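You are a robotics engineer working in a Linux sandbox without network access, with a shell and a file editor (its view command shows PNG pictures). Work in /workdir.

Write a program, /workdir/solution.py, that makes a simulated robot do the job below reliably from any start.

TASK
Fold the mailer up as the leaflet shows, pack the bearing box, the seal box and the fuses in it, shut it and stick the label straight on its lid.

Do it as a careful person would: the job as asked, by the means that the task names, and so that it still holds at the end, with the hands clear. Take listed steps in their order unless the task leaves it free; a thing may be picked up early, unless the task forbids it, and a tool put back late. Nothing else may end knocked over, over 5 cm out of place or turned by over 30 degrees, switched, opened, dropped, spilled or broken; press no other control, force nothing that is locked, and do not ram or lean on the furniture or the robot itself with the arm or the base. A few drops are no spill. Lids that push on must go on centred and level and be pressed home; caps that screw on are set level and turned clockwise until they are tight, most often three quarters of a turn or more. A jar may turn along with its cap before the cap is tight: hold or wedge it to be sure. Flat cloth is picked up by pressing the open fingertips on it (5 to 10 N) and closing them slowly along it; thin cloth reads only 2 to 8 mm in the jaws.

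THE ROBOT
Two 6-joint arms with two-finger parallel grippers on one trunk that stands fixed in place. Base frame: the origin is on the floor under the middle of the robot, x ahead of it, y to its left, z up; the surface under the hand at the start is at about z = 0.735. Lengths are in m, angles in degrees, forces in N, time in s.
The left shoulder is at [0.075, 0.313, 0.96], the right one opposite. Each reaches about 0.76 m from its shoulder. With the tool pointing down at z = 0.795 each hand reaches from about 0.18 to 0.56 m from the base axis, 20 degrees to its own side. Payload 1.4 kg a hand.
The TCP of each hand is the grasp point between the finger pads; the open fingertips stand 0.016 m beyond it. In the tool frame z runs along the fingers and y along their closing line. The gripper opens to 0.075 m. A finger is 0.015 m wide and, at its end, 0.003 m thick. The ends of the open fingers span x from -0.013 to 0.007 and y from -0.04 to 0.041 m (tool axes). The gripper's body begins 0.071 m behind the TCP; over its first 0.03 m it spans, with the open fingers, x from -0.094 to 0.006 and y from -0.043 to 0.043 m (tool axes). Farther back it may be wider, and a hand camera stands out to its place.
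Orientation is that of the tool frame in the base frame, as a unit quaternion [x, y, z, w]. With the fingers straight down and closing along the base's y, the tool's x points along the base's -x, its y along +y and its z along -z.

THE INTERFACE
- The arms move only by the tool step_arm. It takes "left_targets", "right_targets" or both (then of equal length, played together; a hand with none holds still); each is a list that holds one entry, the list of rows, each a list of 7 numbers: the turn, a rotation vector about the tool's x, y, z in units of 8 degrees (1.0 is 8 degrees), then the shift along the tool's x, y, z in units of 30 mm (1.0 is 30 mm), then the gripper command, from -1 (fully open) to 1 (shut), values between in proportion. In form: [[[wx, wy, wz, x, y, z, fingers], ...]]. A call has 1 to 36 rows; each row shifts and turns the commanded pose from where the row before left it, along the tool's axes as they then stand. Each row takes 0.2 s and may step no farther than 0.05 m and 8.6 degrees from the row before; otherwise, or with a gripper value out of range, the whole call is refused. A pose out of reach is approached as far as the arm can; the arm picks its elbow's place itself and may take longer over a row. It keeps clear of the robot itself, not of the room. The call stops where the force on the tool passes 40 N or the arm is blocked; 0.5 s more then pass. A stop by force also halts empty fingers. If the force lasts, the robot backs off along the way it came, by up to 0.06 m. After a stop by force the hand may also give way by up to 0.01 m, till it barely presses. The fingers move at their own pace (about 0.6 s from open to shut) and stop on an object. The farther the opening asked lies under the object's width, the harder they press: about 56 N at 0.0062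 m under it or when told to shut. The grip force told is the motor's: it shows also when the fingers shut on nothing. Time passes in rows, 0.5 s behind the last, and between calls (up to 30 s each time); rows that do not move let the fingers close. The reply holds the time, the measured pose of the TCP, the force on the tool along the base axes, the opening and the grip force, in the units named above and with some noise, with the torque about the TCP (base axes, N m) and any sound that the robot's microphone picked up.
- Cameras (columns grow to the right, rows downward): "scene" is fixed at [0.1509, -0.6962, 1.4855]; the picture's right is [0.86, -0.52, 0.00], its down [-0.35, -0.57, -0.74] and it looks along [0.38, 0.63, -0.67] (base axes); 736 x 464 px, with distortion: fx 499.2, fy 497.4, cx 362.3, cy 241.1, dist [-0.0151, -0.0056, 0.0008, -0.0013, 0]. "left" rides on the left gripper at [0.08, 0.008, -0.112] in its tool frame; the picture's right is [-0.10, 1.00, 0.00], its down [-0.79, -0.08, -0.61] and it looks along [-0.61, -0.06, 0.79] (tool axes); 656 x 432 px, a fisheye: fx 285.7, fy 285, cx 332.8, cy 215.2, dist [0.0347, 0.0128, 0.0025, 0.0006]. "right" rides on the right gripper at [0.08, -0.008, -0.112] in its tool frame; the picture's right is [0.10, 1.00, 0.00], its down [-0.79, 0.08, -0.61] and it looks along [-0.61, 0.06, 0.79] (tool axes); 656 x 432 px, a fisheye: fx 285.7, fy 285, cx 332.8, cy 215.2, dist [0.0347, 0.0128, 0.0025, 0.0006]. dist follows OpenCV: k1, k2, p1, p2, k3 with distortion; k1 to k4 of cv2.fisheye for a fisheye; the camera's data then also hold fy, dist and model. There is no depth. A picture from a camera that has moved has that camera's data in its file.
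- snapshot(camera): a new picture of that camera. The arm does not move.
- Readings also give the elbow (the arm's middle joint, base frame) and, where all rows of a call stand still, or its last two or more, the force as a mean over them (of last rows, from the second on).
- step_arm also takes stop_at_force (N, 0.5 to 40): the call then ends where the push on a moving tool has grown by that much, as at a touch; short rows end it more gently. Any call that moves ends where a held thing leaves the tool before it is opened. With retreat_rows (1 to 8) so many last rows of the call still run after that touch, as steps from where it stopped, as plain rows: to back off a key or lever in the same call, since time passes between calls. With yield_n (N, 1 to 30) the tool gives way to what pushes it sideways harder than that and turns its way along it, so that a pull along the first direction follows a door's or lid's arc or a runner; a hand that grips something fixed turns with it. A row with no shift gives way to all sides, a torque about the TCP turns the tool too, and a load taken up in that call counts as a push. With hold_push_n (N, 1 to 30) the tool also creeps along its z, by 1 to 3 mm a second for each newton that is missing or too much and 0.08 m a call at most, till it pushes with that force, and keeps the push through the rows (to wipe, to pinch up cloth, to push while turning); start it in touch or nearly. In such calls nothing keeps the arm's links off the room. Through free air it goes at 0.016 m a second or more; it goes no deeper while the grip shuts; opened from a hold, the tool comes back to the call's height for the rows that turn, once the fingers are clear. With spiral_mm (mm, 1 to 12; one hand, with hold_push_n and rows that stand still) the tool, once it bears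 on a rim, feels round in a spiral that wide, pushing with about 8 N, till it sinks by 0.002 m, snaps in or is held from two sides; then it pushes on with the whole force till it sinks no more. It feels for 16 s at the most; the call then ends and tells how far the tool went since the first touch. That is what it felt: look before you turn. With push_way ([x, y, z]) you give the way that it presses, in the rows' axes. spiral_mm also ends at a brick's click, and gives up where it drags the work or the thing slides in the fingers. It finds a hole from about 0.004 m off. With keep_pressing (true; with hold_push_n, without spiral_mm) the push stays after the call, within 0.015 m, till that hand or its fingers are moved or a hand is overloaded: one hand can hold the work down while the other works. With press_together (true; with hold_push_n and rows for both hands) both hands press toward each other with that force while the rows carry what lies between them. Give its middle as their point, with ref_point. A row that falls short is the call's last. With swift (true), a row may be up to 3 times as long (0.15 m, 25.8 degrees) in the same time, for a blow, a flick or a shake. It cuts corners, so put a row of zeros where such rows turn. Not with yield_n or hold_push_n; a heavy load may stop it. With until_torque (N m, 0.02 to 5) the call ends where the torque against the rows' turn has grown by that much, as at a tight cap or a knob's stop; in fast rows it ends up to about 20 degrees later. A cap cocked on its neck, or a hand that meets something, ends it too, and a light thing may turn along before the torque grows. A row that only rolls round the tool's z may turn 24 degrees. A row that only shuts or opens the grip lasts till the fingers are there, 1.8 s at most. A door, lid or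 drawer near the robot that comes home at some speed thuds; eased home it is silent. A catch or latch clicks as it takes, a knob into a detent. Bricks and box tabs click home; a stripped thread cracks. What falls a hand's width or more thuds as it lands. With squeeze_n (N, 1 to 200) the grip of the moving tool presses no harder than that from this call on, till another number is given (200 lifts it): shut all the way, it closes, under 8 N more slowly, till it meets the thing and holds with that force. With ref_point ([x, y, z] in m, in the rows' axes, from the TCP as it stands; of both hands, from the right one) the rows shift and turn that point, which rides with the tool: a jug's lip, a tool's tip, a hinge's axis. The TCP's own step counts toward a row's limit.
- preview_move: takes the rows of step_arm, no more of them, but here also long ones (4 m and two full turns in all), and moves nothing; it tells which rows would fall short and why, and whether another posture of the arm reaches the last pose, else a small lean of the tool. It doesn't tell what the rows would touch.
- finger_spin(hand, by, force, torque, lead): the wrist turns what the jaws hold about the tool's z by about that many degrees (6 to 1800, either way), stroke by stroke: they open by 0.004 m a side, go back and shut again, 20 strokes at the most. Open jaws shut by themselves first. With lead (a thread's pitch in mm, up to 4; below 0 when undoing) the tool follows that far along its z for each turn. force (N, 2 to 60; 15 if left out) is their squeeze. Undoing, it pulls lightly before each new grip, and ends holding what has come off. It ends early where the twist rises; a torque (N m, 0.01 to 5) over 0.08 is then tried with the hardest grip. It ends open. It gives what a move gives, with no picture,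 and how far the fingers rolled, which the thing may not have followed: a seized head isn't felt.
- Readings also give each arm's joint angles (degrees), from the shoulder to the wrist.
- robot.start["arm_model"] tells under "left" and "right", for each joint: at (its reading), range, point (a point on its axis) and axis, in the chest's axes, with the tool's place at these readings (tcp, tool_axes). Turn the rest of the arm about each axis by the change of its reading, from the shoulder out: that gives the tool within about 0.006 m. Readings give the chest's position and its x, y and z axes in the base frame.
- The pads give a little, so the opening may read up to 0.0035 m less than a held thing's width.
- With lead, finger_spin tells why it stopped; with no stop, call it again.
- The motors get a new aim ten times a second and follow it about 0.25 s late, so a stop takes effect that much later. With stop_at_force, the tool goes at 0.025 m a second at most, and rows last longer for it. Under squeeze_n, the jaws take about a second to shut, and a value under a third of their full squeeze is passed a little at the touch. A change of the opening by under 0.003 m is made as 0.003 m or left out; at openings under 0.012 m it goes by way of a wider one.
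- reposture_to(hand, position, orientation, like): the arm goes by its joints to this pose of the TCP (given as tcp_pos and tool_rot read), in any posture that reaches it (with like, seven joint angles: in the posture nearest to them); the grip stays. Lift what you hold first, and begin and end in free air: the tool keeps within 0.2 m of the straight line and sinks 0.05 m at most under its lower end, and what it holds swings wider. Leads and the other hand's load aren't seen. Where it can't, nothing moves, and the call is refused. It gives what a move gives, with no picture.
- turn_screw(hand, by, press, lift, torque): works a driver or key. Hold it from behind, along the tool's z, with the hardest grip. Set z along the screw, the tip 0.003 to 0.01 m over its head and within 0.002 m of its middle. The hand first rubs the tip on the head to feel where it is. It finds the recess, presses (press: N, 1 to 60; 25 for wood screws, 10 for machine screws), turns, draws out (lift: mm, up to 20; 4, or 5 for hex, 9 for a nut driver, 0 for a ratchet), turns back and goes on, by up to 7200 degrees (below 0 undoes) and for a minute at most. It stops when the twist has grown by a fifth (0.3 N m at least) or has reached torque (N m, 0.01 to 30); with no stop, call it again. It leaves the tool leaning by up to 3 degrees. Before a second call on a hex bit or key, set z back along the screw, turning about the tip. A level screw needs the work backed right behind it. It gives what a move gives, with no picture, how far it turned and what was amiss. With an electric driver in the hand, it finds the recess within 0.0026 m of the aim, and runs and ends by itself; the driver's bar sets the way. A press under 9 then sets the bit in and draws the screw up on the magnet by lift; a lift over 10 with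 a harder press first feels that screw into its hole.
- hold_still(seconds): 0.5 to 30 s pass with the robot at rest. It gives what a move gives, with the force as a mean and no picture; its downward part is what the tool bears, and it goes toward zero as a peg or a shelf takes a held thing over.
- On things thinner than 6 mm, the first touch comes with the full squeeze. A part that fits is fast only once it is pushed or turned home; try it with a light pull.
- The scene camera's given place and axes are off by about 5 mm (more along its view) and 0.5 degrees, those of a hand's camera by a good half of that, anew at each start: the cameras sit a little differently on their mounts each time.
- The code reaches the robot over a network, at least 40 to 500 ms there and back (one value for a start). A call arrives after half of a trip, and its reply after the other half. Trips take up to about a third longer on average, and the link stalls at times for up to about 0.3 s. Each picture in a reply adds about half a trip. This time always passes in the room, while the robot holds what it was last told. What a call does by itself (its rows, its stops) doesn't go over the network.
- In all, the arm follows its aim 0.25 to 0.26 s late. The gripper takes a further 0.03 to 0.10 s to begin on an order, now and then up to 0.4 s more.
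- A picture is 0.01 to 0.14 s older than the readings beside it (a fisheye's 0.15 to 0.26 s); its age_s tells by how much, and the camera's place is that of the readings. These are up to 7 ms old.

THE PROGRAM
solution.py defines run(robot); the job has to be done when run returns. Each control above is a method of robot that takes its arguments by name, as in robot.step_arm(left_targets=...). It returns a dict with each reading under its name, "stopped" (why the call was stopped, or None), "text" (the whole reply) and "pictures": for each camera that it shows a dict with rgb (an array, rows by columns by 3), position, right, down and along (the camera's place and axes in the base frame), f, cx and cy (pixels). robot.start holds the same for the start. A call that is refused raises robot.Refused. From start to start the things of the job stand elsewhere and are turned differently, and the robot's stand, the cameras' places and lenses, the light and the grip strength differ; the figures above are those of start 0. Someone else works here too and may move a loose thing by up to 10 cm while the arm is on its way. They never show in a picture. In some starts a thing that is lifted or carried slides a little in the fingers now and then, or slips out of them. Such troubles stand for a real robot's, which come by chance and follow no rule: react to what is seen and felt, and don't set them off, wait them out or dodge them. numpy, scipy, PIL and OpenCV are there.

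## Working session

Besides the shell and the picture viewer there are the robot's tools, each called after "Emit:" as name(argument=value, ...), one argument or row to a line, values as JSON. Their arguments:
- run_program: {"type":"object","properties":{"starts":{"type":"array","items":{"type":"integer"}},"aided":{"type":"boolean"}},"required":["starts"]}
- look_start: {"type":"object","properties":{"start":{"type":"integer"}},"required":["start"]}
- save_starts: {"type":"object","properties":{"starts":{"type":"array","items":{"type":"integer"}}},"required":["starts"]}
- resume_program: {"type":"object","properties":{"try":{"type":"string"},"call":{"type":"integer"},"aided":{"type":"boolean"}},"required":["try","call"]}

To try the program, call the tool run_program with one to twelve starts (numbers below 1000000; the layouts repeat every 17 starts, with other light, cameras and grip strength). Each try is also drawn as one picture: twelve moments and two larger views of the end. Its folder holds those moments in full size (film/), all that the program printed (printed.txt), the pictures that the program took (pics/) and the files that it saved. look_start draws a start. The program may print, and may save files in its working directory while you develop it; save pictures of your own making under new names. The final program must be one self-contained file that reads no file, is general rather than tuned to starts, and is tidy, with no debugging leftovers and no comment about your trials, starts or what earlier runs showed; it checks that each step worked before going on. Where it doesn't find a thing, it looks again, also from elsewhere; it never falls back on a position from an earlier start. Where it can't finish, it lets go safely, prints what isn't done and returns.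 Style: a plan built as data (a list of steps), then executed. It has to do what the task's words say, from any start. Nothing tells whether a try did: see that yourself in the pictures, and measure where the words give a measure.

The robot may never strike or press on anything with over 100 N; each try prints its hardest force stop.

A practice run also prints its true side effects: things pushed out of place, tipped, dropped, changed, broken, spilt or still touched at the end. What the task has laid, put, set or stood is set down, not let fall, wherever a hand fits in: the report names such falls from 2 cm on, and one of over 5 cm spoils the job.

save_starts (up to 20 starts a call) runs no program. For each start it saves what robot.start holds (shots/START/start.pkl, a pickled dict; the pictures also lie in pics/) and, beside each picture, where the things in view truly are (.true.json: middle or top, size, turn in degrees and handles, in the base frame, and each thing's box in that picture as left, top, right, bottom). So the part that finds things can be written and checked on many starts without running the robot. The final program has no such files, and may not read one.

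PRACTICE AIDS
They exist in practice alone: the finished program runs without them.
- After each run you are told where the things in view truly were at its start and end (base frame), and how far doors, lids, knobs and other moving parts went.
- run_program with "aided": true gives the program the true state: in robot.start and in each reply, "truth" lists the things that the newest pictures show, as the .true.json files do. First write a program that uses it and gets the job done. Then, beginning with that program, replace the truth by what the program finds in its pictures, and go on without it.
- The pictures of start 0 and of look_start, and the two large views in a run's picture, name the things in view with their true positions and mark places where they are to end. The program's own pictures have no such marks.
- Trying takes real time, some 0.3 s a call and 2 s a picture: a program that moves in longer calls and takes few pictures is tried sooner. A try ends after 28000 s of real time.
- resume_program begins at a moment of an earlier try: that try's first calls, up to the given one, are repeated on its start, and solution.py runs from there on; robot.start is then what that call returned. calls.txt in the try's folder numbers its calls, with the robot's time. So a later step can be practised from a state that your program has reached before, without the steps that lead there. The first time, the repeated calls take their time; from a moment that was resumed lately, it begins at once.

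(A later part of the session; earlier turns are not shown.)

Emit:
run_program(
  starts=[30,31,32,24,19,25],
  aided=true,
)

```text
start 30: the program ran to its end; ended at 1280 s after 523 calls; force stops 0; side effects: none; picture: runs/086_start30/film.png
truly, at the start (base frame, m): mailer middle [0.387, -0.134, 0.736], turned -59.0 degrees; bearing box middle [0.263, 0.357, 0.753], turned -112.0 degrees; mailer inside top [0.391, -0.132, 0.738], turned -59.0 degrees; seal box middle [0.334, 0.309, 0.758], turned -123.0 degrees; fuses middle [0.405, 0.261, 0.755], turned -113.0 degrees; label middle [0.338, -0.472, 0.81], turned -64.0 degrees; mailer left front ear middle [0.257, -0.078, 0.736], turned to -0.0 degrees (shut 90.0, open 0.0); mailer front wall middle [0.314, -0.177, 0.736], turned to 0.0 degrees (shut 90.0, open 0.0); mailer left outer wall middle [0.325, -0.029, 0.736], turned to -0.0 degrees (shut 90.0, open 0.0); mailer left inner wall middle [0.293, 0.027, 0.736], turned to 0.0 degrees (shut 90.0, open 0.0); mailer left wall top middle [0.309, -0.001, 0.736], turned to 0.0 degrees (shut 90.0, open 0.0); mailer left back ear middle [0.402, 0.008, 0.736], turned to 0.0 degrees (shut 90.0, open 0.0); mailer back wall middle [0.461, -0.091, 0.736], turned to -0.0 degrees (shut 90.0, open 0.0); spares board middle [0.334, 0.309, 0.739], turned -116.0 degrees; mailer right front ear middle [0.373, -0.276, 0.736], turned to -0.0 degrees (shut 90.0, open 0.0); mailer right outer wall middle [0.45, -0.24, 0.736], turned to -0.0 degrees (shut 90.0, open 0.0)
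truly, at the end (base frame, m): label middle [0.397, -0.055, 0.794], turned -84.0 degrees; label feeder middle [0.377, -0.453, 0.772], turned -63.0 degrees; spares board middle [0.334, 0.309, 0.739], turned -116.0 degrees; mailer left wall top middle [0.389, 0.04, 0.795], turned to 82.4 degrees (shut 90.0, open 0.0); mailer right wall top middle [0.407, -0.14, 0.795], turned to 82.4 degrees (shut 90.0, open 0.0); mailer left outer wall middle [0.389, 0.043, 0.766], turned to 89.6 degrees (shut 90.0, open 0.0); mailer right outer wall middle [0.408, -0.143, 0.766], turned to 89.6 degrees (shut 90.0, open 0.0); mailer left inner wall middle [0.389, 0.036, 0.767], turned to 96.9 degrees (shut 90.0, open 0.0); mailer right inner wall middle [0.407, -0.136, 0.767], turned to 96.9 degrees (shut 90.0, open 0.0); mailer lid middle [0.398, -0.05, 0.792], turned to 91.3 degrees (shut 90.0, open 0.0); mailer front wall middle [0.341, -0.056, 0.765], turned to 89.3 degrees (shut 90.0, open 0.0); mailer tuck flap middle [0.344, -0.055, 0.764], turned to 88.3 degrees (shut 90.0, open 0.0)
truly, parts that move: mailer left front ear turns from 90 (shut) to 0 (open) degrees: -0 at the start, -61.3 to 167.7 on the way, 89.5 at the end; mailer front wall turns from 90 (shut) to 0 (open) degrees: 0 at the start, 0 to 155.8 on the way, 89.3 at the end; mailer left outer wall turns from 90 (shut) to 0 (open) degrees: -0 at the start, -0 to 90.5 on the way, 89.6 at the end; mailer left inner wall turns from 90 (shut) to 0 (open) degrees: 0 at the start, 0 to 98.8 on the way, 96.9 at the end; mailer left wall top turns from 90 (shut) to 0 (open) degrees: 0 at the start, 0 to 100.3 on the way, 82.4 at the end; mailer left back ear turns from 90 (shut) to 0 (open) degrees: 0 at the start, 0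 to 166.1 on the way, 89.5 at the end; mailer back wall turns from 90 (shut) to 0 (open) degrees: -0 at the start, -0 to 91.3 on the way, 91.1 at the end; mailer right front ear turns from 90 (shut) to 0 (open) degrees: -0 at the start, -61.3 to 156.1 on the way, 89.5 at the end
reached all cpu 70

start 31: the program ran to its end; ended at 1270 s after 531 calls; force stops 0; side effects: none; picture: runs/086_start31/film.png
truly, at the start (base frame, m): mailer middle [0.375, -0.108, 0.736], turned -113.0 degrees; bearing box middle [0.534, 0.243, 0.753], turned 80.0 degrees; mailer inside top [0.378, -0.11, 0.738], turned -113.0 degrees; seal box middle [0.454, 0.275, 0.758], turned 69.0 degrees; fuses middle [0.375, 0.306, 0.755], turned 79.0 degrees; label middle [0.36, -0.468, 0.81], turned -83.0 degrees; mailer front wall middle [0.296, -0.075, 0.736], turned to 0.0 degrees (shut 90.0, open 0.0); mailer right front ear middle [0.252, -0.181, 0.736], turned to -0.0 degrees (shut 90.0, open 0.0); mailer right outer wall middle [0.327, -0.221, 0.736], turned to -0.0 degrees (shut 90.0, open 0.0); mailer right wall top middle [0.314, -0.251, 0.736], turned to 0.0 degrees (shut 90.0, open 0.0); mailer right inner wall middle [0.302, -0.28, 0.736], turned to 0.0 degrees (shut 90.0, open 0.0); mailer back wall middle [0.454, -0.142, 0.736], turned to -0.0 degrees (shut 90.0, open 0.0); mailer right back ear middle [0.407, -0.247, 0.736], turned to 0.0 degrees (shut 90.0, open 0.0); mailer left front ear middle [0.342, 0.03, 0.736], turned to -0.0 degrees (shut 90.0, open 0.0); mailer left outer wall middle [0.423, 0.004, 0.736], turned to -0.0 degrees (shut 90.0, open 0.0); mailer left wall top middle [0.435, 0.034, 0.736], turned to 0.0 degrees (shut 90.0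, open 0.0)
truly, at the end (base frame, m): label middle [0.397, -0.053, 0.794], turned -88.0 degrees; label feeder middle [0.402, -0.462, 0.772], turned -82.0 degrees; spares board middle [0.454, 0.275, 0.739], turned 76.0 degrees; mailer left wall top middle [0.393, 0.039, 0.795], turned to 81.6 degrees (shut 90.0, open 0.0); mailer right wall top middle [0.402, -0.141, 0.795], turned to 83.0 degrees (shut 90.0, open 0.0); mailer left outer wall middle [0.393, 0.042, 0.766], turned to 89.6 degrees (shut 90.0, open 0.0); mailer left inner wall middle [0.394, 0.035, 0.767], turned to 97.6 degrees (shut 90.0, open 0.0); mailer right outer wall middle [0.403, -0.144, 0.766], turned to 89.6 degrees (shut 90.0, open 0.0); mailer right inner wall middle [0.402, -0.137, 0.767], turned to 96.2 degrees (shut 90.0, open 0.0); mailer lid middle [0.398, -0.051, 0.792], turned to 91.2 degrees (shut 90.0, open 0.0); mailer front wall middle [0.341, -0.054, 0.765], turned to 89.3 degrees (shut 90.0, open 0.0); mailer tuck flap middle [0.344, -0.054, 0.764], turned to 88.3 degrees (shut 90.0, open 0.0); mailer back wall middle [0.454, -0.048, 0.766], turned to 91.2 degrees (shut 90.0, open 0.0)
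truly, parts that move: mailer front wall turns from 90 (shut) to 0 (open) degrees: 0 at the start, 0 to 157.3 on the way, 89.3 at the end; mailer right front ear turns from 90 (shut) to 0 (open) degrees: -0 at the start, -66 to 156.7 on the way, 89.5 at the end; mailer right outer wall turns from 90 (shut) to 0 (open) degrees: -0 at the start, -0 to 90.4 on the way, 89.6 at the end; mailer right wall top turns from 90 (shut) to 0 (open) degrees: 0 at the start, 0 to 99.3 on the way, 83 at the end; mailer right inner wall turns from 90 (shut) to 0 (open) degrees: 0 at the start, 0 to 99 on the way, 96.2 at the end; mailer back wall turns from 90 (shut) to 0 (open) degrees: -0 at the start, -0.1 to 91.6 on the way, 91.2 at the end; mailer right back ear turns from 90 (shut) to 0 (open) degrees: 0 at the start, -0.1 to 157.4 on the way, 89.5 at the end; mailer left front ear turns from 90 (shut) to 0 (open) degrees: -0 at the start, -66 to 172 on the way, 89.5 at the end
reached all cpu 72

start 32: the program ran to its end; ended at 1408 s after 594 calls; force stops 0; side effects: none; picture: runs/086_start32/film.png
truly, at the start (base frame, m): mailer middle [0.33, -0.163, 0.736], turned 21.0 degrees; bearing box middle [0.374, 0.251, 0.753], turned -47.0 degrees; mailer inside top [0.328, -0.16, 0.738], turned 21.0 degrees; seal box middle [0.448, 0.295, 0.758], turned -58.0 degrees; fuses middle [0.521, 0.34, 0.755], turned -48.0 degrees; label middle [0.351, -0.415, 0.81], turned -105.0 degrees; mailer front wall middle [0.361, -0.243, 0.736], turned to 0.0 degrees (shut 90.0, open 0.0); mailer right outer wall middle [0.444, -0.119, 0.736], turned to -0.0 degrees (shut 90.0, open 0.0); mailer back wall middle [0.298, -0.084, 0.736], turned to -0.0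 degrees (shut 90.0, open 0.0); mailer right front ear middle [0.467, -0.2, 0.736], turned to -0.0 degrees (shut 90.0, open 0.0); mailer right wall top middle [0.474, -0.107, 0.736], turned to 0.0 degrees (shut 90.0, open 0.0); mailer right back ear middle [0.406, -0.043, 0.736], turned to 0.0 degrees (shut 90.0, open 0.0); mailer right lid wing middle [0.363, 0.033, 0.736], turned to 0.0 degrees (shut 90.0, open 0.0); mailer left outer wall middle [0.216, -0.208, 0.736], turned to -0.0 degrees (shut 90.0, open 0.0); spares board middle [0.448, 0.295, 0.739], turned -51.0 degrees; mailer left front ear middle [0.254, -0.284, 0.736], turned to -0.0 degrees (shut 90.0, open 0.0)
truly, at the end (base frame, m): label middle [0.399, -0.054, 0.794], turned -90.0 degrees; label feeder middle [0.392, -0.426, 0.772], turned -105.0 degrees; spares board middle [0.448, 0.295, 0.739], turned -51.0 degrees; mailer right wall top middle [0.398, -0.145, 0.795], turned to 81.7 degrees (shut 90.0, open 0.0); mailer left wall top middle [0.397, 0.035, 0.795], turned to 85.1 degrees (shut 90.0, open 0.0); mailer right outer wall middle [0.398, -0.149, 0.766], turned to 89.6 degrees (shut 90.0, open 0.0); mailer right inner wall middle [0.398, -0.142, 0.767], turned to 97.5 degrees (shut 90.0, open 0.0); mailer left outer wall middle [0.397, 0.038, 0.766], turned to 89.5 degrees (shut 90.0, open 0.0); mailer left inner wall middle [0.397, 0.031, 0.767], turned to 94.2 degrees (shut 90.0, open 0.0); mailer left lid wing middle [0.397, 0.025, 0.771], turned to 94.6 degrees (shut 90.0, open 0.0); mailer lid middle [0.398, -0.055, 0.792], turned to 91.2 degrees (shut 90.0, open 0.0); mailer front wall middle [0.341, -0.056, 0.765], turned to 89.3 degrees (shut 90.0, open 0.0); mailer tuck flap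 middle [0.344, -0.056, 0.764], turned to 88.3 degrees (shut 90.0, open 0.0); mailer back wall middle [0.454, -0.055, 0.766], turned to 91.2 degrees (shut 90.0, open 0.0); mailer leaflet middle [0.747, -0.163, 0.868], turned -81.0 degrees
truly, parts that move: mailer front wall turns from 90 (shut) to 0 (open) degrees: 0 at the start, 0 to 157.8 on the way, 89.3 at the end; mailer right outer wall turns from 90 (shut) to 0 (open) degrees: -0 at the start, -0 to 90.4 on the way, 89.6 at the end; mailer back wall turns from 90 (shut) to 0 (open) degrees: -0 at the start, -0 to 91.3 on the way, 91.2 at the end; mailer right front ear turns from 90 (shut) to 0 (open) degrees: -0 at the start, -67.8 to 153.8 on the way, 89.5 at the end; mailer right wall top turns from 90 (shut) to 0 (open) degrees: 0 at the start, 0 to 99.4 on the way, 81.7 at the end; mailer right back ear turns from 90 (shut) to 0 (open) degrees: 0 at the start, 0 to 159.6 on the way, 89.5 at the end; mailer right lid wing turns from 90 (shut) to 0 (open) degrees: 0 at the start, 0 to 172 on the way, 92.3 at the end; mailer left outer wall turns from 90 (shut) to 0 (open) degrees: -0 at the start, -0 to 90.4 on the way, 89.5 at the end
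reached all cpu 82

start 24: the program ran to its end; ended at 1508 s after 616 calls; force stops 0; side effects: none; picture: runs/086_start24/film.png
truly, at the start (base frame, m): mailer middle [0.343, 0.021, 0.736], turned -64.0 degrees; bearing box middle [0.547, 0.353, 0.753], turned 85.0 degrees; mailer inside top [0.347, 0.023, 0.738], turned -64.0 degrees; seal box middle [0.465, 0.378, 0.758], turned 74.0 degrees; fuses middle [0.383, 0.402, 0.755], turned 84.0 degrees; label middle [0.422, -0.311, 0.81], turned -98.0 degrees; mailer front wall middle [0.266, -0.016, 0.736], turned to 0.0 degrees (shut 90.0, open 0.0); mailer right front ear middle [0.318, -0.119, 0.736], turned to -0.0 degrees (shut 90.0, open 0.0); mailer right outer wall middle [0.397, -0.088, 0.736], turned to -0.0 degrees (shut 90.0, open 0.0); mailer left front ear middle [0.217, 0.087, 0.736], turned to -0.0 degrees (shut 90.0, open 0.0); mailer right wall top middle [0.411, -0.118, 0.736], turned to 0.0 degrees (shut 90.0, open 0.0); mailer left outer wall middle [0.289, 0.131, 0.736], turned to -0.0 degrees (shut 90.0, open 0.0); mailer right inner wall middle [0.425, -0.146, 0.736], turned to 0.0 degrees (shut 90.0, open 0.0); mailer back wall middle [0.42, 0.059, 0.736], turned to -0.0 degrees (shut 90.0, open 0.0); mailer right back ear middle [0.469, -0.044, 0.736], turned to 0.0 degrees (shut 90.0, open 0.0); mailer left wall top middle [0.275, 0.16, 0.736], turned to 0.0 degrees (shut 90.0, open 0.0)
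truly, at the end (base frame, m): label middle [0.396, -0.034, 0.794], turned -85.0 degrees; label feeder middle [0.465, -0.317, 0.772], turned -98.0 degrees; mailer left wall top middle [0.382, 0.055, 0.795], turned to 81.2 degrees (shut 90.0, open 0.0); mailer right wall top middle [0.4, -0.124, 0.795], turned to 81.2 degrees (shut 90.0, open 0.0); mailer left outer wall middle [0.382, 0.058, 0.766], turned to 89.6 degrees (shut 90.0, open 0.0); mailer right outer wall middle [0.401, -0.128, 0.766], turned to 89.6 degrees (shut 90.0, open 0.0); mailer left inner wall middle [0.383, 0.051, 0.767], turned to 98.0 degrees (shut 90.0, open 0.0); mailer right inner wall middle [0.4, -0.121, 0.767], turned to 98.0 degrees (shut 90.0, open 0.0); spares board middle [0.465, 0.378, 0.739], turned 81.0 degrees; mailer lid middle [0.392, -0.035, 0.792], turned to 91.4 degrees (shut 90.0, open 0.0); mailer front wall middle [0.335, -0.04, 0.765], turned to 89.4 degrees (shut 90.0, open 0.0); mailer tuck flap middle [0.338, -0.04, 0.764], turned to 88.2 degrees (shut 90.0, open 0.0); mailer leaflet middle [0.742, 0.002, 0.868], turned -108.0 degrees
truly, parts that move: mailer front wall turns from 90 (shut) to 0 (open) degrees: 0 at the start, 0 to 155.5 on the way, 89.4 at the end; mailer right front ear turns from 90 (shut) to 0 (open) degrees: -0 at the start, -60 to 156.7 on the way, 89.5 at the end; mailer right outer wall turns from 90 (shut) to 0 (open) degrees: -0 at the start, -0 to 90.4 on the way, 89.6 at the end; mailer left front ear turns from 90 (shut) to 0 (open) degrees: -0 at the start, -60 to 166.6 on the way, 89.5 at the end; mailer right wall top turns from 90 (shut) to 0 (open) degrees: 0 at the start, 0 to 98.6 on the way, 81.2 at the end; mailer left outer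 wall turns from 90 (shut) to 0 (open) degrees: -0 at the start, -0 to 90.4 on the way, 89.6 at the end; mailer right inner wall turns from 90 (shut) to 0 (open) degrees: 0 at the start, 0 to 109.5 on the way, 98 at the end; mailer back wall turns from 90 (shut) to 0 (open) degrees: -0 at the start, -0 to 92.4 on the way, 91.1 at the end
reached all cpu 83

start 19: the program ran to its end; ended at 1527 s after 647 calls; force stops 0; side effects: none; picture: runs/086_start19/film.png
truly, at the start (base frame, m): mailer middle [0.222, -0.179, 0.736], turned -77.0 degrees; bearing box middle [0.447, 0.289, 0.753], turned 157.0 degrees; mailer inside top [0.226, -0.178, 0.738], turned -77.0 degrees; seal box middle [0.398, 0.219, 0.758], turned 146.0 degrees; fuses middle [0.349, 0.148, 0.755], turned 156.0 degrees; label middle [0.309, -0.473, 0.81], turned -59.0 degrees; mailer back wall middle [0.306, -0.16, 0.736], turned to -0.0 degrees (shut 90.0, open 0.0); mailer lid middle [0.387, -0.141, 0.736], turned to -0.0 degrees (shut 90.0, open 0.0); mailer right back ear middle [0.33, -0.272, 0.736], turned to 0.0 degrees (shut 90.0, open 0.0); mailer left back ear middle [0.278, -0.048, 0.736], turned to 0.0 degrees (shut 90.0, open 0.0); mailer right outer wall middle [0.25, -0.298, 0.736], turned to -0.0 degrees (shut 90.0, open 0.0); mailer right lid wing middle [0.411, -0.241, 0.736], turned to 0.0 degrees (shut 90.0, open 0.0); mailer left outer wall middle [0.195, -0.06, 0.736], turned to -0.0 degrees (shut 90.0, open 0.0); mailer left lid wing middle [0.365, -0.04, 0.736], turned to 0.0 degrees (shut 90.0, open 0.0); mailer front wall middle [0.139, -0.198, 0.736], turned to -0.0 degrees (shut 90.0, open 0.0); mailer right wall top middle [0.257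, -0.33, 0.736], turned to 0.0 degrees (shut 90.0, open 0.0)
truly, at the end (base frame, m): label middle [0.407, -0.055, 0.794], turned -85.0 degrees; spares board middle [0.396, 0.224, 0.739], turned 152.0 degrees; label feeder middle [0.345, -0.451, 0.772], turned -59.0 degrees; mailer left wall top middle [0.393, 0.039, 0.795], turned to 77.5 degrees (shut 90.0, open 0.0); mailer right wall top middle [0.411, -0.141, 0.795], turned to 82.0 degrees (shut 90.0, open 0.0); mailer left outer wall middle [0.392, 0.042, 0.766], turned to 89.7 degrees (shut 90.0, open 0.0); mailer left inner wall middle [0.393, 0.035, 0.767], turned to 101.6 degrees (shut 90.0, open 0.0); mailer right outer wall middle [0.411, -0.144, 0.766], turned to 89.6 degrees (shut 90.0, open 0.0); mailer right inner wall middle [0.41, -0.137, 0.767], turned to 97.2 degrees (shut 90.0, open 0.0); mailer right lid wing middle [0.41, -0.132, 0.771], turned to 90.9 degrees (shut 90.0, open 0.0); mailer lid middle [0.402, -0.051, 0.792], turned to 91.3 degrees (shut 90.0, open 0.0); mailer front wall middle [0.345, -0.057, 0.765], turned to 89.3 degrees (shut 90.0, open 0.0); mailer tuck flap middle [0.348, -0.056, 0.764], turned to 88.2 degrees (shut 90.0, open 0.0); mailer back wall middle [0.457, -0.045, 0.766], turned to 91.1 degrees (shut 90.0, open 0.0); mailer leaflet middle [0.71, -0.037, 0.868], turned -74.0 degrees
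truly, parts that move: mailer back wall turns from 90 (shut) to 0 (open) degrees: -0 at the start, -0 to 91.6 on the way, 91.1 at the end; mailer lid turns from 90 (shut) to 0 (open) degrees: -0 at the start, -4.7 to 91.5 on the way, 91.3 at the end; mailer right back ear turns from 90 (shut) to 0 (open) degrees: 0 at the start, -0.1 to 158.5 on the way, 89.5 at the end; mailer left back ear turns from 90 (shut) to 0 (open) degrees: 0 at the start, 0 to 163.2 on the way, 89.5 at the end; mailer right outer wall turns from 90 (shut) to 0 (open) degrees: -0 at the start, -0 to 90.4 on the way, 89.6 at the end; mailer right lid wing turns from 90 (shut) to 0 (open) degrees: 0 at the start, 0 to 172 on the way, 90.9 at the end; mailer left outer wall turns from 90 (shut) to 0 (open) degrees: -0 at the start, -0 to 90.4 on the way, 89.7 at the end; mailer left lid wing turns from 90 (shut) to 0 (open) degrees: 0 at the start, -4.2 to 172 on the way, 93.9 at the end
reached all cpu 97

start 25: the program ran to its end; ended at 1476 s after 542 calls; force stops 0; side effects: none; picture: runs/086_start25/film.png
truly, at the start (base frame, m): mailer middle [0.331, -0.167, 0.736], turned -107.0 degrees; bearing box middle [0.31, 0.315, 0.753], turned -121.0 degrees; mailer inside top [0.335, -0.169, 0.738], turned -107.0 degrees; seal box middle [0.373, 0.257, 0.758], turned -132.0 degrees; fuses middle [0.436, 0.199, 0.755], turned -122.0 degrees; label middle [0.37, -0.475, 0.81], turned -72.0 degrees; mailer front wall middle [0.25, -0.142, 0.736], turned to 0.0 degrees (shut 90.0, open 0.0); mailer left outer wall middle [0.367, -0.05, 0.736], turned to -0.0 degrees (shut 90.0, open 0.0); mailer left front ear middle [0.285, -0.033, 0.736], turned to -0.0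 degrees (shut 90.0, open 0.0); mailer back wall middle [0.413, -0.193, 0.736], turned to -0.0 degrees (shut 90.0, open 0.0); mailer left wall top middle [0.377, -0.019, 0.736], turned to 0.0 degrees (shut 90.0, open 0.0); mailer left inner wall middle [0.386, 0.011, 0.736], turned to 0.0 degrees (shut 90.0, open 0.0); mailer left back ear middle [0.445, -0.083, 0.736], turned to 0.0 degrees (shut 90.0, open 0.0); spares board middle [0.373, 0.257, 0.739], turned -125.0 degrees; mailer right outer wall middle [0.295, -0.284, 0.736], turned to -0.0 degrees (shut 90.0, open 0.0); mailer right front ear middle [0.216, -0.252, 0.736], turned to -0.0 degrees (shut 90.0, open 0.0)
truly, at the end (base frame, m): label middle [0.418, -0.047, 0.794], turned -82.0 degrees; spares board middle [0.373, 0.257, 0.739], turned -125.0 degrees; label feeder middle [0.411, -0.461, 0.772], turned -72.0 degrees; mailer left wall top middle [0.398, 0.045, 0.795], turned to 82.8 degrees (shut 90.0, open 0.0); mailer right wall top middle [0.424, -0.134, 0.795], turned to 82.9 degrees (shut 90.0, open 0.0); mailer left outer wall middle [0.397, 0.048, 0.766], turned to 89.6 degrees (shut 90.0, open 0.0); mailer right outer wall middle [0.424, -0.137, 0.766], turned to 89.6 degrees (shut 90.0, open 0.0); mailer left inner wall middle [0.398, 0.041, 0.767], turned to 96.5 degrees (shut 90.0, open 0.0); mailer right inner wall middle [0.423, -0.13, 0.767], turned to 96.4 degrees (shut 90.0, open 0.0); mailer lid middle [0.411, -0.044, 0.792], turned to 91.4 degrees (shut 90.0, open 0.0); mailer front wall middle [0.355, -0.053, 0.765], turned to 89.4 degrees (shut 90.0, open 0.0); mailer tuck flap middle [0.357, -0.052, 0.764], turned to 88.2 degrees (shut 90.0, open 0.0); mailer back wall middle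 [0.466, -0.036, 0.766], turned to 91.0 degrees (shut 90.0, open 0.0); mailer leaflet middle [0.739, -0.1, 0.868], turned -89.0 degrees
truly, parts that move: mailer front wall turns from 90 (shut) to 0 (open) degrees: 0 at the start, 0 to 148.6 on the way, 89.4 at the end; mailer left outer wall turns from 90 (shut) to 0 (open) degrees: -0 at the start, -0 to 90.4 on the way, 89.6 at the end; mailer left front ear turns from 90 (shut) to 0 (open) degrees: -0 at the start, -35.2 to 162.2 on the way, 89.5 at the end; mailer back wall turns from 90 (shut) to 0 (open) degrees: -0 at the start, -0 to 91.5 on the way, 91 at the end; mailer left wall top turns from 90 (shut) to 0 (open) degrees: 0 at the start, 0 to 98.8 on the way, 82.8 at the end; mailer left inner wall turns from 90 (shut) to 0 (open) degrees: 0 at the start, 0 to 99.3 on the way, 96.5 at the end; mailer left back ear turns from 90 (shut) to 0 (open) degrees: 0 at the start, 0 to 170.7 on the way, 89.5 at the end; mailer right outer wall turns from 90 (shut) to 0 (open) degrees: -0 at the start, -0 to 90.4 on the way, 89.6 at the end
reached all cpu 74
```

```bash
cd /workdir && ls && wc -l src/*.py && cat mk.py && ./lga 086 | head -80
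```

```text
dev
lg
lga
lgr
lgs
mk.py
mk.sh
pics
runs
shots
solution.py
src
start0
tf
tmp
   118 src/a_geom.py
   104 src/b_arm.py
   116 src/c_mailer.py
   130 src/d_room.py
   194 src/e_motion.py
    82 src/f_bench.py
   268 src/g_camera.py
   287 src/h_sight.py
   630 src/i_card.py
   165 src/j_pack.py
    89 src/k_plan.py
  2183 total
# mk.py [final] [last=N] [run step]: builds solution.py (with harness unless final); prints the call to resume from
import sys,glob,pickle,base64
A=sys.argv[1:]; s=''.join(open(f).read() for f in sorted(glob.glob('/workdir/src/*.py')))
if 'final' not in A:
    s+=open('/workdir/dev/harness.py').read()+''.join(f'\nLAST={a[5:]}' for a in A if a.startswith('last=')); A=[a for a in A if '=' not in a]
    if A:
        d=sorted(glob.glob(f'/workdir/runs/{A[0]}*'))[0]; S=pickle.load(open(d+'/rec.pkl','rb'))['states'][int(A[1]) if len(A)<3 else A[2]]
        s+=f'\nFIRST={A[1]}\nSTATE={base64.b64encode(pickle.dumps(S))!r}\n'; print(d.split('/')[-1],S['call'])
open('/workdir/solution.py','w').write(s+'\n'*('final' not in sys.argv)); compile(s,'s','exec')
== 086_start19
# survey[63] M3,-2,-0 dz0,1 edge 153 #0 fw=22 #1 fw=85 lfe=-9 rfe=-9 #2 rbe=16 #3 rbe=83 #4 bw=41 lbe=85 #5 lfe=92 #6 rfe=81 #7 row=16 gl[315] M-4,1,0 #8 low=14 gl[340] row=4(17) >>[359] !CLICKS #9 low=90 >>[394] !CLICKS insp[402] rfe=90(80) #10 row=90 saw[414] bb:-1,-3,0,-0 #11 bb@3,40,11,89 t0 saw[453] sb:-3,0,0,2 #12 sb@23,-26,16,89 t0 saw[474] f:8,-1,0,2 #13 f@-21,-30,13,0 t0 #14 rlw=95 #15 llw=94 gl[533] M0,-6,-1 #16 tf=53 #17 l=92 insp[585] l=92(99) #18 l=92 gl[587] l=92(101) gl[589] l=92(103) saw[600] l:4,0,0,0 gl[606] #19 l@3,-5,59,-1 t2 #20 l=91 l@5,-4,58,-1 t2 
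== 086_start24
# survey[64] M-6,3,0 dz0,-0 edge 233 bb:0,-3,0,-0 #0 fw=26 #1 fw=91 lfe=-29 rfe=-29 #2 rbe=17 #3 rbe=82 #4 bw=42 lbe=86 #5 lfe=89 #6 rfe=81 #7 row=16 #8 low=15 gl[307] row=5(17) gl[343] row=0(12) gl[348] row=1(12) lwt=53(35) liw=41(69) >>[358] !CLICKS #9 low=90 >>[393] !CLICKS insp[400] rbe=90(81) #10 row=90 saw[413] bb:-3,1,0,-1 saw[415] bb:-3,0,0,-0 #11 bb@0,38,11,1 t0 saw[436] sb:-3,0,0,0 #12 sb@20,-27,16,0 t0 saw[473] f:4,-3,0,1 #13 f@-21,-32,13,0 t0 #14 rlw=94 #15 llw=94 gl[523] M1,-5,-1 #16 tf=52 #17 l=92 #18 l=92 saw[589] l:3,0,0,0 #19 l@4,0,58,-1 t2 #20 l=91 l@4,0,58,-1 t2 
== 086_start25
# survey[63] M-3,1,1 dz0,-0 edge 183 bb:1,3,0,-1 sb:1,3,0,-1 #0 fw=16 #1 fw=88 lfe=-17 rfe=-17 #2 rbe=18 #3 rbe=83 #4 bw=41 lbe=90 #5 lfe=89 #6 rfe=82 #7 row=16 #8 low=16 gl[272] row=4(16) >>[282] !CLICKS #9 low=90 >>[316] !CLICKS insp[324] rfe=90(80) #10 row=90 #11 bb@0,41,11,88 t0 saw[348] sb:3,-2,0,-0 saw[350] sb:4,-2,0,-1 saw[366] sb:-4,1,0,1 #12 sb@25,-23,16,0 t0 saw[387] f:-6,3,0,0 #13 f@-21,-28,13,1 t0 #14 rlw=95 #15 llw=94 #16 tf=53 #17 l=92 #18 l=92 gl[502] M-2,-4,-1 #19 l@7,-4,59,-1 t2 #20 l=91 l@6,-4,58,-1 t2 
== 086_start30
# survey[63] M-2,2,1 dz-1,-1 edge 183 bb:0,5,0,-1 sb:0,4,0,-1 f:-1,-3,0,-0 #0 fw=18 #1 fw=92 lfe=-30 rfe=-30 #2 rbe=13 #3 rbe=81 #4 bw=42 lbe=87 #5 lfe=90 #6 rfe=81 #7 row=15 #8 low=15 >>[268] !CLICKS #9 low=90 >>[301] !CLICKS insp[309] rfe=90(81) #10 row=90 saw[312] bb:4,-1,0,-1 saw[314] bb:4,2,0,-0 #11 bb@7,40,11,-90 t0 saw[333] sb:4,0,0,-1 saw[335] sb:7,0,0,-1 #12 sb@26,-23,16,-1 t0 saw[354] f:0,-3,0,0 saw[356] f:-1,-4,0,-0 saw[372] f:-4,1,0,0 #13 f@-20,-29,13,0 t0 #14 rlw=95 #15 llw=95 #16 tf=51 >>[446] STOP r2 (right): the held thing left the tool #17 l=92 #18 l=92 #19 l@-2,-6,58,0 t2 #20 l=91 l@-2,-5,58,0 t2 
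== 086_start31
# survey[63] M-2,-1,-0 dz0,-1 edge 228 #0 fw=18 #1 fw=93 lfe=-34 rfe=-34 #2 rbe=16 #3 rbe=83 #4 bw=42 lbe=88 #5 lfe=92 #6 rfe=81 #7 row=16 #8 low=16 gl[248] row=5(14) >>[258] !CLICKS #9 low=90 >>[282] !CLICKS insp[290] rfe=90(81) #10 row=90 >>[301] !thud >>[301] STOP r7 (left): the held thing left the tool saw[314] bb:3,0,0,-0 #11 bb@5,41,11,89 t0 #12 sb@23,-26,16,0 t0 saw[373] f:4,-1,0,1 #13 f@-20,-32,13,0 t0 #14 rlw=94 #15 llw=95 gl[433] M0,-6,-1 #16 tf=51 #17 l=92 #18 l=92 saw[491] l:3,0,0,-1 #19 l@-2,-3,58,0 t2 #20 l=91 l@-1,-2,58,-1 t2 
== 086_start32
# survey[63] M-1,-1,-1 dz0,0 edge 178 bb:4,-2,0,-0 sb:4,-2,0,-0 f:-4,-3,0,1 l:3,0,0,1 #0 fw=14 #1 fw=93 lfe=-36 rfe=-36 #2 rbe=17 #3 rbe=83 #4 bw=41 lbe=90 #5 lfe=89 #6 rfe=80 #7 row=15 #8 low=16 gl[308] row=6(15) >>[323] !CLICKS #9 low=90 >>[357] !CLICKS insp[364] rfe=90(80) #10 row=90 saw[367] bb:-2,-4,0,0 saw[369] bb:-2,-3,0,0 gl[374] M-4,-3,0 #11 bb@6,40,11,-90 t0 saw[388] sb:-3,2,0,0 saw[406] sb:-3,2,0,2 #12 sb@27,-27,16,0 t0 saw[409] f:-4,-3,0,-0 saw[411] f:-4,-2,0,0 gl[416] M-4,-3,0 saw[427] f:5,-2,0,2 #13 f@-16,-30,13,0 t0 #14 rlw=94 #15 llw=95 gl[486] M-1,-4,-1 #16 tf=53 #17 l=92 #18 l=92 saw[554] l:4,-2,0,0 #19 l@2,2,59,-1 t2 #20 l=91 l@1,1,58,0 t2 
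```

```bash
cd /workdir && cat src/a_*.py src/k_*.py
```

```text
import re
from collections import namedtuple
from contextlib import suppress
from dataclasses import dataclass, field, replace
from functools import cached_property, lru_cache, partial
from itertools import product

import cv2
import numpy as np
from scipy.ndimage import gaussian_filter1d
from scipy.optimize import least_squares
from scipy.spatial.distance import cdist
from scipy.spatial.transform import Rotation

HANDS = ("left", "right")
SIDE = {"left": 1, "right": -1}
OTHER = {"left": "right", "right": "left"}


# ---------------------------------------------------------------- geometry

def unit(v):
    v = np.asarray(v, float)
    return v / np.linalg.norm(v, axis=-1, keepdims=True)


def rot(vector):
    return cv2.Rodrigues(np.asarray(vector, float))[0]


def rotvec(R):
    return Rotation.from_matrix(R).as_rotvec() if R[0, 0] + R[1, 1] + R[2, 2] < 0 else _small_rotvec(R)


def _small_rotvec(R):
    v = 0.5 * np.array([R[2, 1] - R[1, 2], R[0, 2] - R[2, 0], R[1, 0] - R[0, 1]])
    s = np.sqrt(v @ v)
    return v if s < 1e-9 else v * np.arctan2(s, 0.5 * (R[0, 0] + R[1, 1] + R[2, 2] - 1)) / s


def rot_x(degrees):
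    return rot([np.radians(degrees), 0, 0])


def rot_y(degrees):
    return rot([0, np.radians(degrees), 0])


def rot_z(degrees):
    return rot([0, 0, np.radians(degrees)])


def sind(degrees):
    return np.sin(np.radians(degrees))


def cosd(degrees):
    return np.cos(np.radians(degrees))


def pose(R=np.eye(3), p=(0, 0, 0)):
    T = np.eye(4)
    T[:3, :3], T[:3, 3] = R, p
    return T


def shift(x, y, z):
    return pose(p=(x, y, z))


def nudge(six):
    """A pose from a rotation vector and a shift."""
    return pose(rot(six[:3]), six[3:])


def six_of(T):
    return np.concatenate([rotvec(T[:3, :3]), T[:3, 3]])


def inverse(T):
    return pose(T[:3, :3].T, -T[:3, :3].T @ T[:3, 3])


def heading(T):
    return np.degrees(np.arctan2(T[1, 0], T[0, 0]))


def carry(T, points):
    return np.asarray(points, float) @ T[:3, :3].T + T[:3, 3]


def between(A, B, t):
    return pose(A[:3, :3] @ rot(t * rotvec(A[:3, :3].T @ B[:3, :3])), A[:3, 3] + t * (B[:3, 3] - A[:3, 3]))


def apart(A, B):
    """Distance and angle in degrees between two poses."""
    return np.linalg.norm(A[:3, 3] - B[:3, 3]), np.degrees(np.linalg.norm(rotvec(A[:3, :3].T @ B[:3, :3])))


def axes(z, x):
    """The orientation with this z axis and its x axis nearest to the given one."""
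    z = unit(z)
    x = unit(x - z * np.dot(x, z))
    return np.column_stack([x, np.cross(z, x), z])


def spread_out(points, count):
    """The indices of the first point and of others that lie as far apart as can be."""
    distances, chosen = cdist(points, points), [0]
    while len(chosen) < count and distances[chosen].min(0).max() > 0:
        chosen.append(distances[chosen].min(0).argmax())
    return chosen


UP = np.array([0, 0, 1.0])
DOWN = np.diag([-1.0, 1.0, -1.0])



# ---------------------------------------------------------------- the plan

@dataclass
class Step:
    """An action, the folds that it must leave as (least, most) degrees, any further check, and the folds that it fixes for good."""
    name: str
    action: partial
    folds: dict = field(default_factory=dict)
    check: partial = None
    fixes: dict = field(default_factory=dict)
    tries: int = 4
    rehearsal: partial = None
    place: tuple = (370, -65)
    mishaps: list = ()

    def is_done(self, bench):
        return (all(low <= bench.mailer.folds[name] <= high for name, (low, high) in self.folds.items())
                and (self.check is None or self.check(bench)))


BoxStep = partial(Step, place=(400, -50))
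ANY, LIFTED, SQUARE = (-90, 180), (11, 110), (68, 110)
PLAN = [
    Step("lift the front wall", partial(pinch_up, hand="right", crease="front wall", along=-55, width=58.2,
                                        lean={"yaw": 90}, press=22, squeeze=14), {"front wall": LIFTED}, tries=6),
    Step("fold the front wall up", sweep_front_wall, {"front wall": (85, 110), "left front ear": ANY, "right front ear": ANY}, tries=6),
    Step("lift the right back ear", partial(pinch_up, hand="right", crease="right back ear", along=82, width=52.75,
                                            lean={"back": 8}, press=17, squeeze=7), {"right back ear": LIFTED}, tries=6),
    Step("fold the right back ear in", fold_right_back_ear, {"right back ear": SQUARE}),
    Step("fold the back wall up and its left ear in", fold_back_wall, {"back wall": (31, 110), "left back ear": SQUARE}),
    *(Step(f"fold the {side} front ear in", partial(fold_front_ear, hand=side), {side + " front ear": SQUARE}) for side in HANDS),
    *(Step(f"crease the {side} side", partial(crease_side, hand=side), {side + " outer wall": LIFTED}) for side in HANDS[::-1]),
    *(BoxStep(f"lock the {side} side wall", partial(lock_side, hand=side), {side + " outer wall": (78, 110)},
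              partial(is_locked, side=side), {**side_wall(side), "front wall": 89}, tries=8,
              mishaps=[side_wall(side, 50, 35, 70), side_wall(side, 15, 0, 0)]) for side in HANDS),
    *(BoxStep("pack the " + name, partial(pack, name=name), check=partial(is_packed, name=name), tries=6,
           rehearsal=partial(reach_berth, name=name)) for name in ITEMS),
    *(BoxStep(f"fold the {side} lid wing", partial(fold_wing, hand=side), {side + " lid wing": (85, 125)},
              fixes={side + " lid wing": 95}) for side in HANDS[::-1]),
    BoxStep("fold the tuck flap", fold_tuck_flap, {"tuck flap": (42, 110)}),
    BoxStep("tuck the lid in", tuck_lid_in, {"lid": (70, 110)}, fixes={"tuck flap": 90, "back wall": 91}),
    BoxStep("press the lid home", press_lid, {"lid": (87, 110)}),
    BoxStep("lay the label on the lid", stick_label, check=is_labelled, rehearsal=lay_label),
    BoxStep("press the label on", smooth_label, {"lid": (87, 110)}, is_labelled),
]


def back_off(bench):
    """Takes all push off the hands, opens them and draws them back."""
    hands = bench.hands
    for hand in HANDS:
        with suppress(Trouble):
            now = hands.state(hand).pushing(NO_FORCE)
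            hands.arms[hand].load = NO_BALLS
            if Obstacles(bench.solids()).gaps(hand_balls(now.pose, now.opening)).min() < 25:
                opened = now.opened(min(now.opening + 16, FULL_OPENING)).moved(3 * UP)
                bench.lead(hand, now.moved(3 * UP), opened, opened, opened.drawn_back(40).moved(10 * UP))


def carry_out(bench, step):
    for bench.attempt in range(step.tries):
        try:
            make_room(bench, step.rehearsal or step.action, step.place)
            step.action(bench)
        except Trouble as trouble:
            print(f"{step.name}: {trouble}")
            back_off(bench)
        inspect(bench, step.folds, step.mishaps)
        if step.is_done(bench):
            bench.mailer = bench.mailer.folded(step.fixes).doubting(step.fixes, 0.3)
            bench.fixed.update(step.fixes)
            return
    raise Trouble(f"it did not work in {step.tries} tries")


def run(robot):
    bench, left = Bench(robot), list(PLAN)
    try:
        calibrate(bench)
        survey(bench)
        feel_table(bench)
        while left:
            carry_out(bench, left[0])
            del left[0]
    except Trouble as trouble:
        back_off(bench)
        print(f"Stopped, because {trouble}. Not done: {'; '.join(step.name for step in left)}.")
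```

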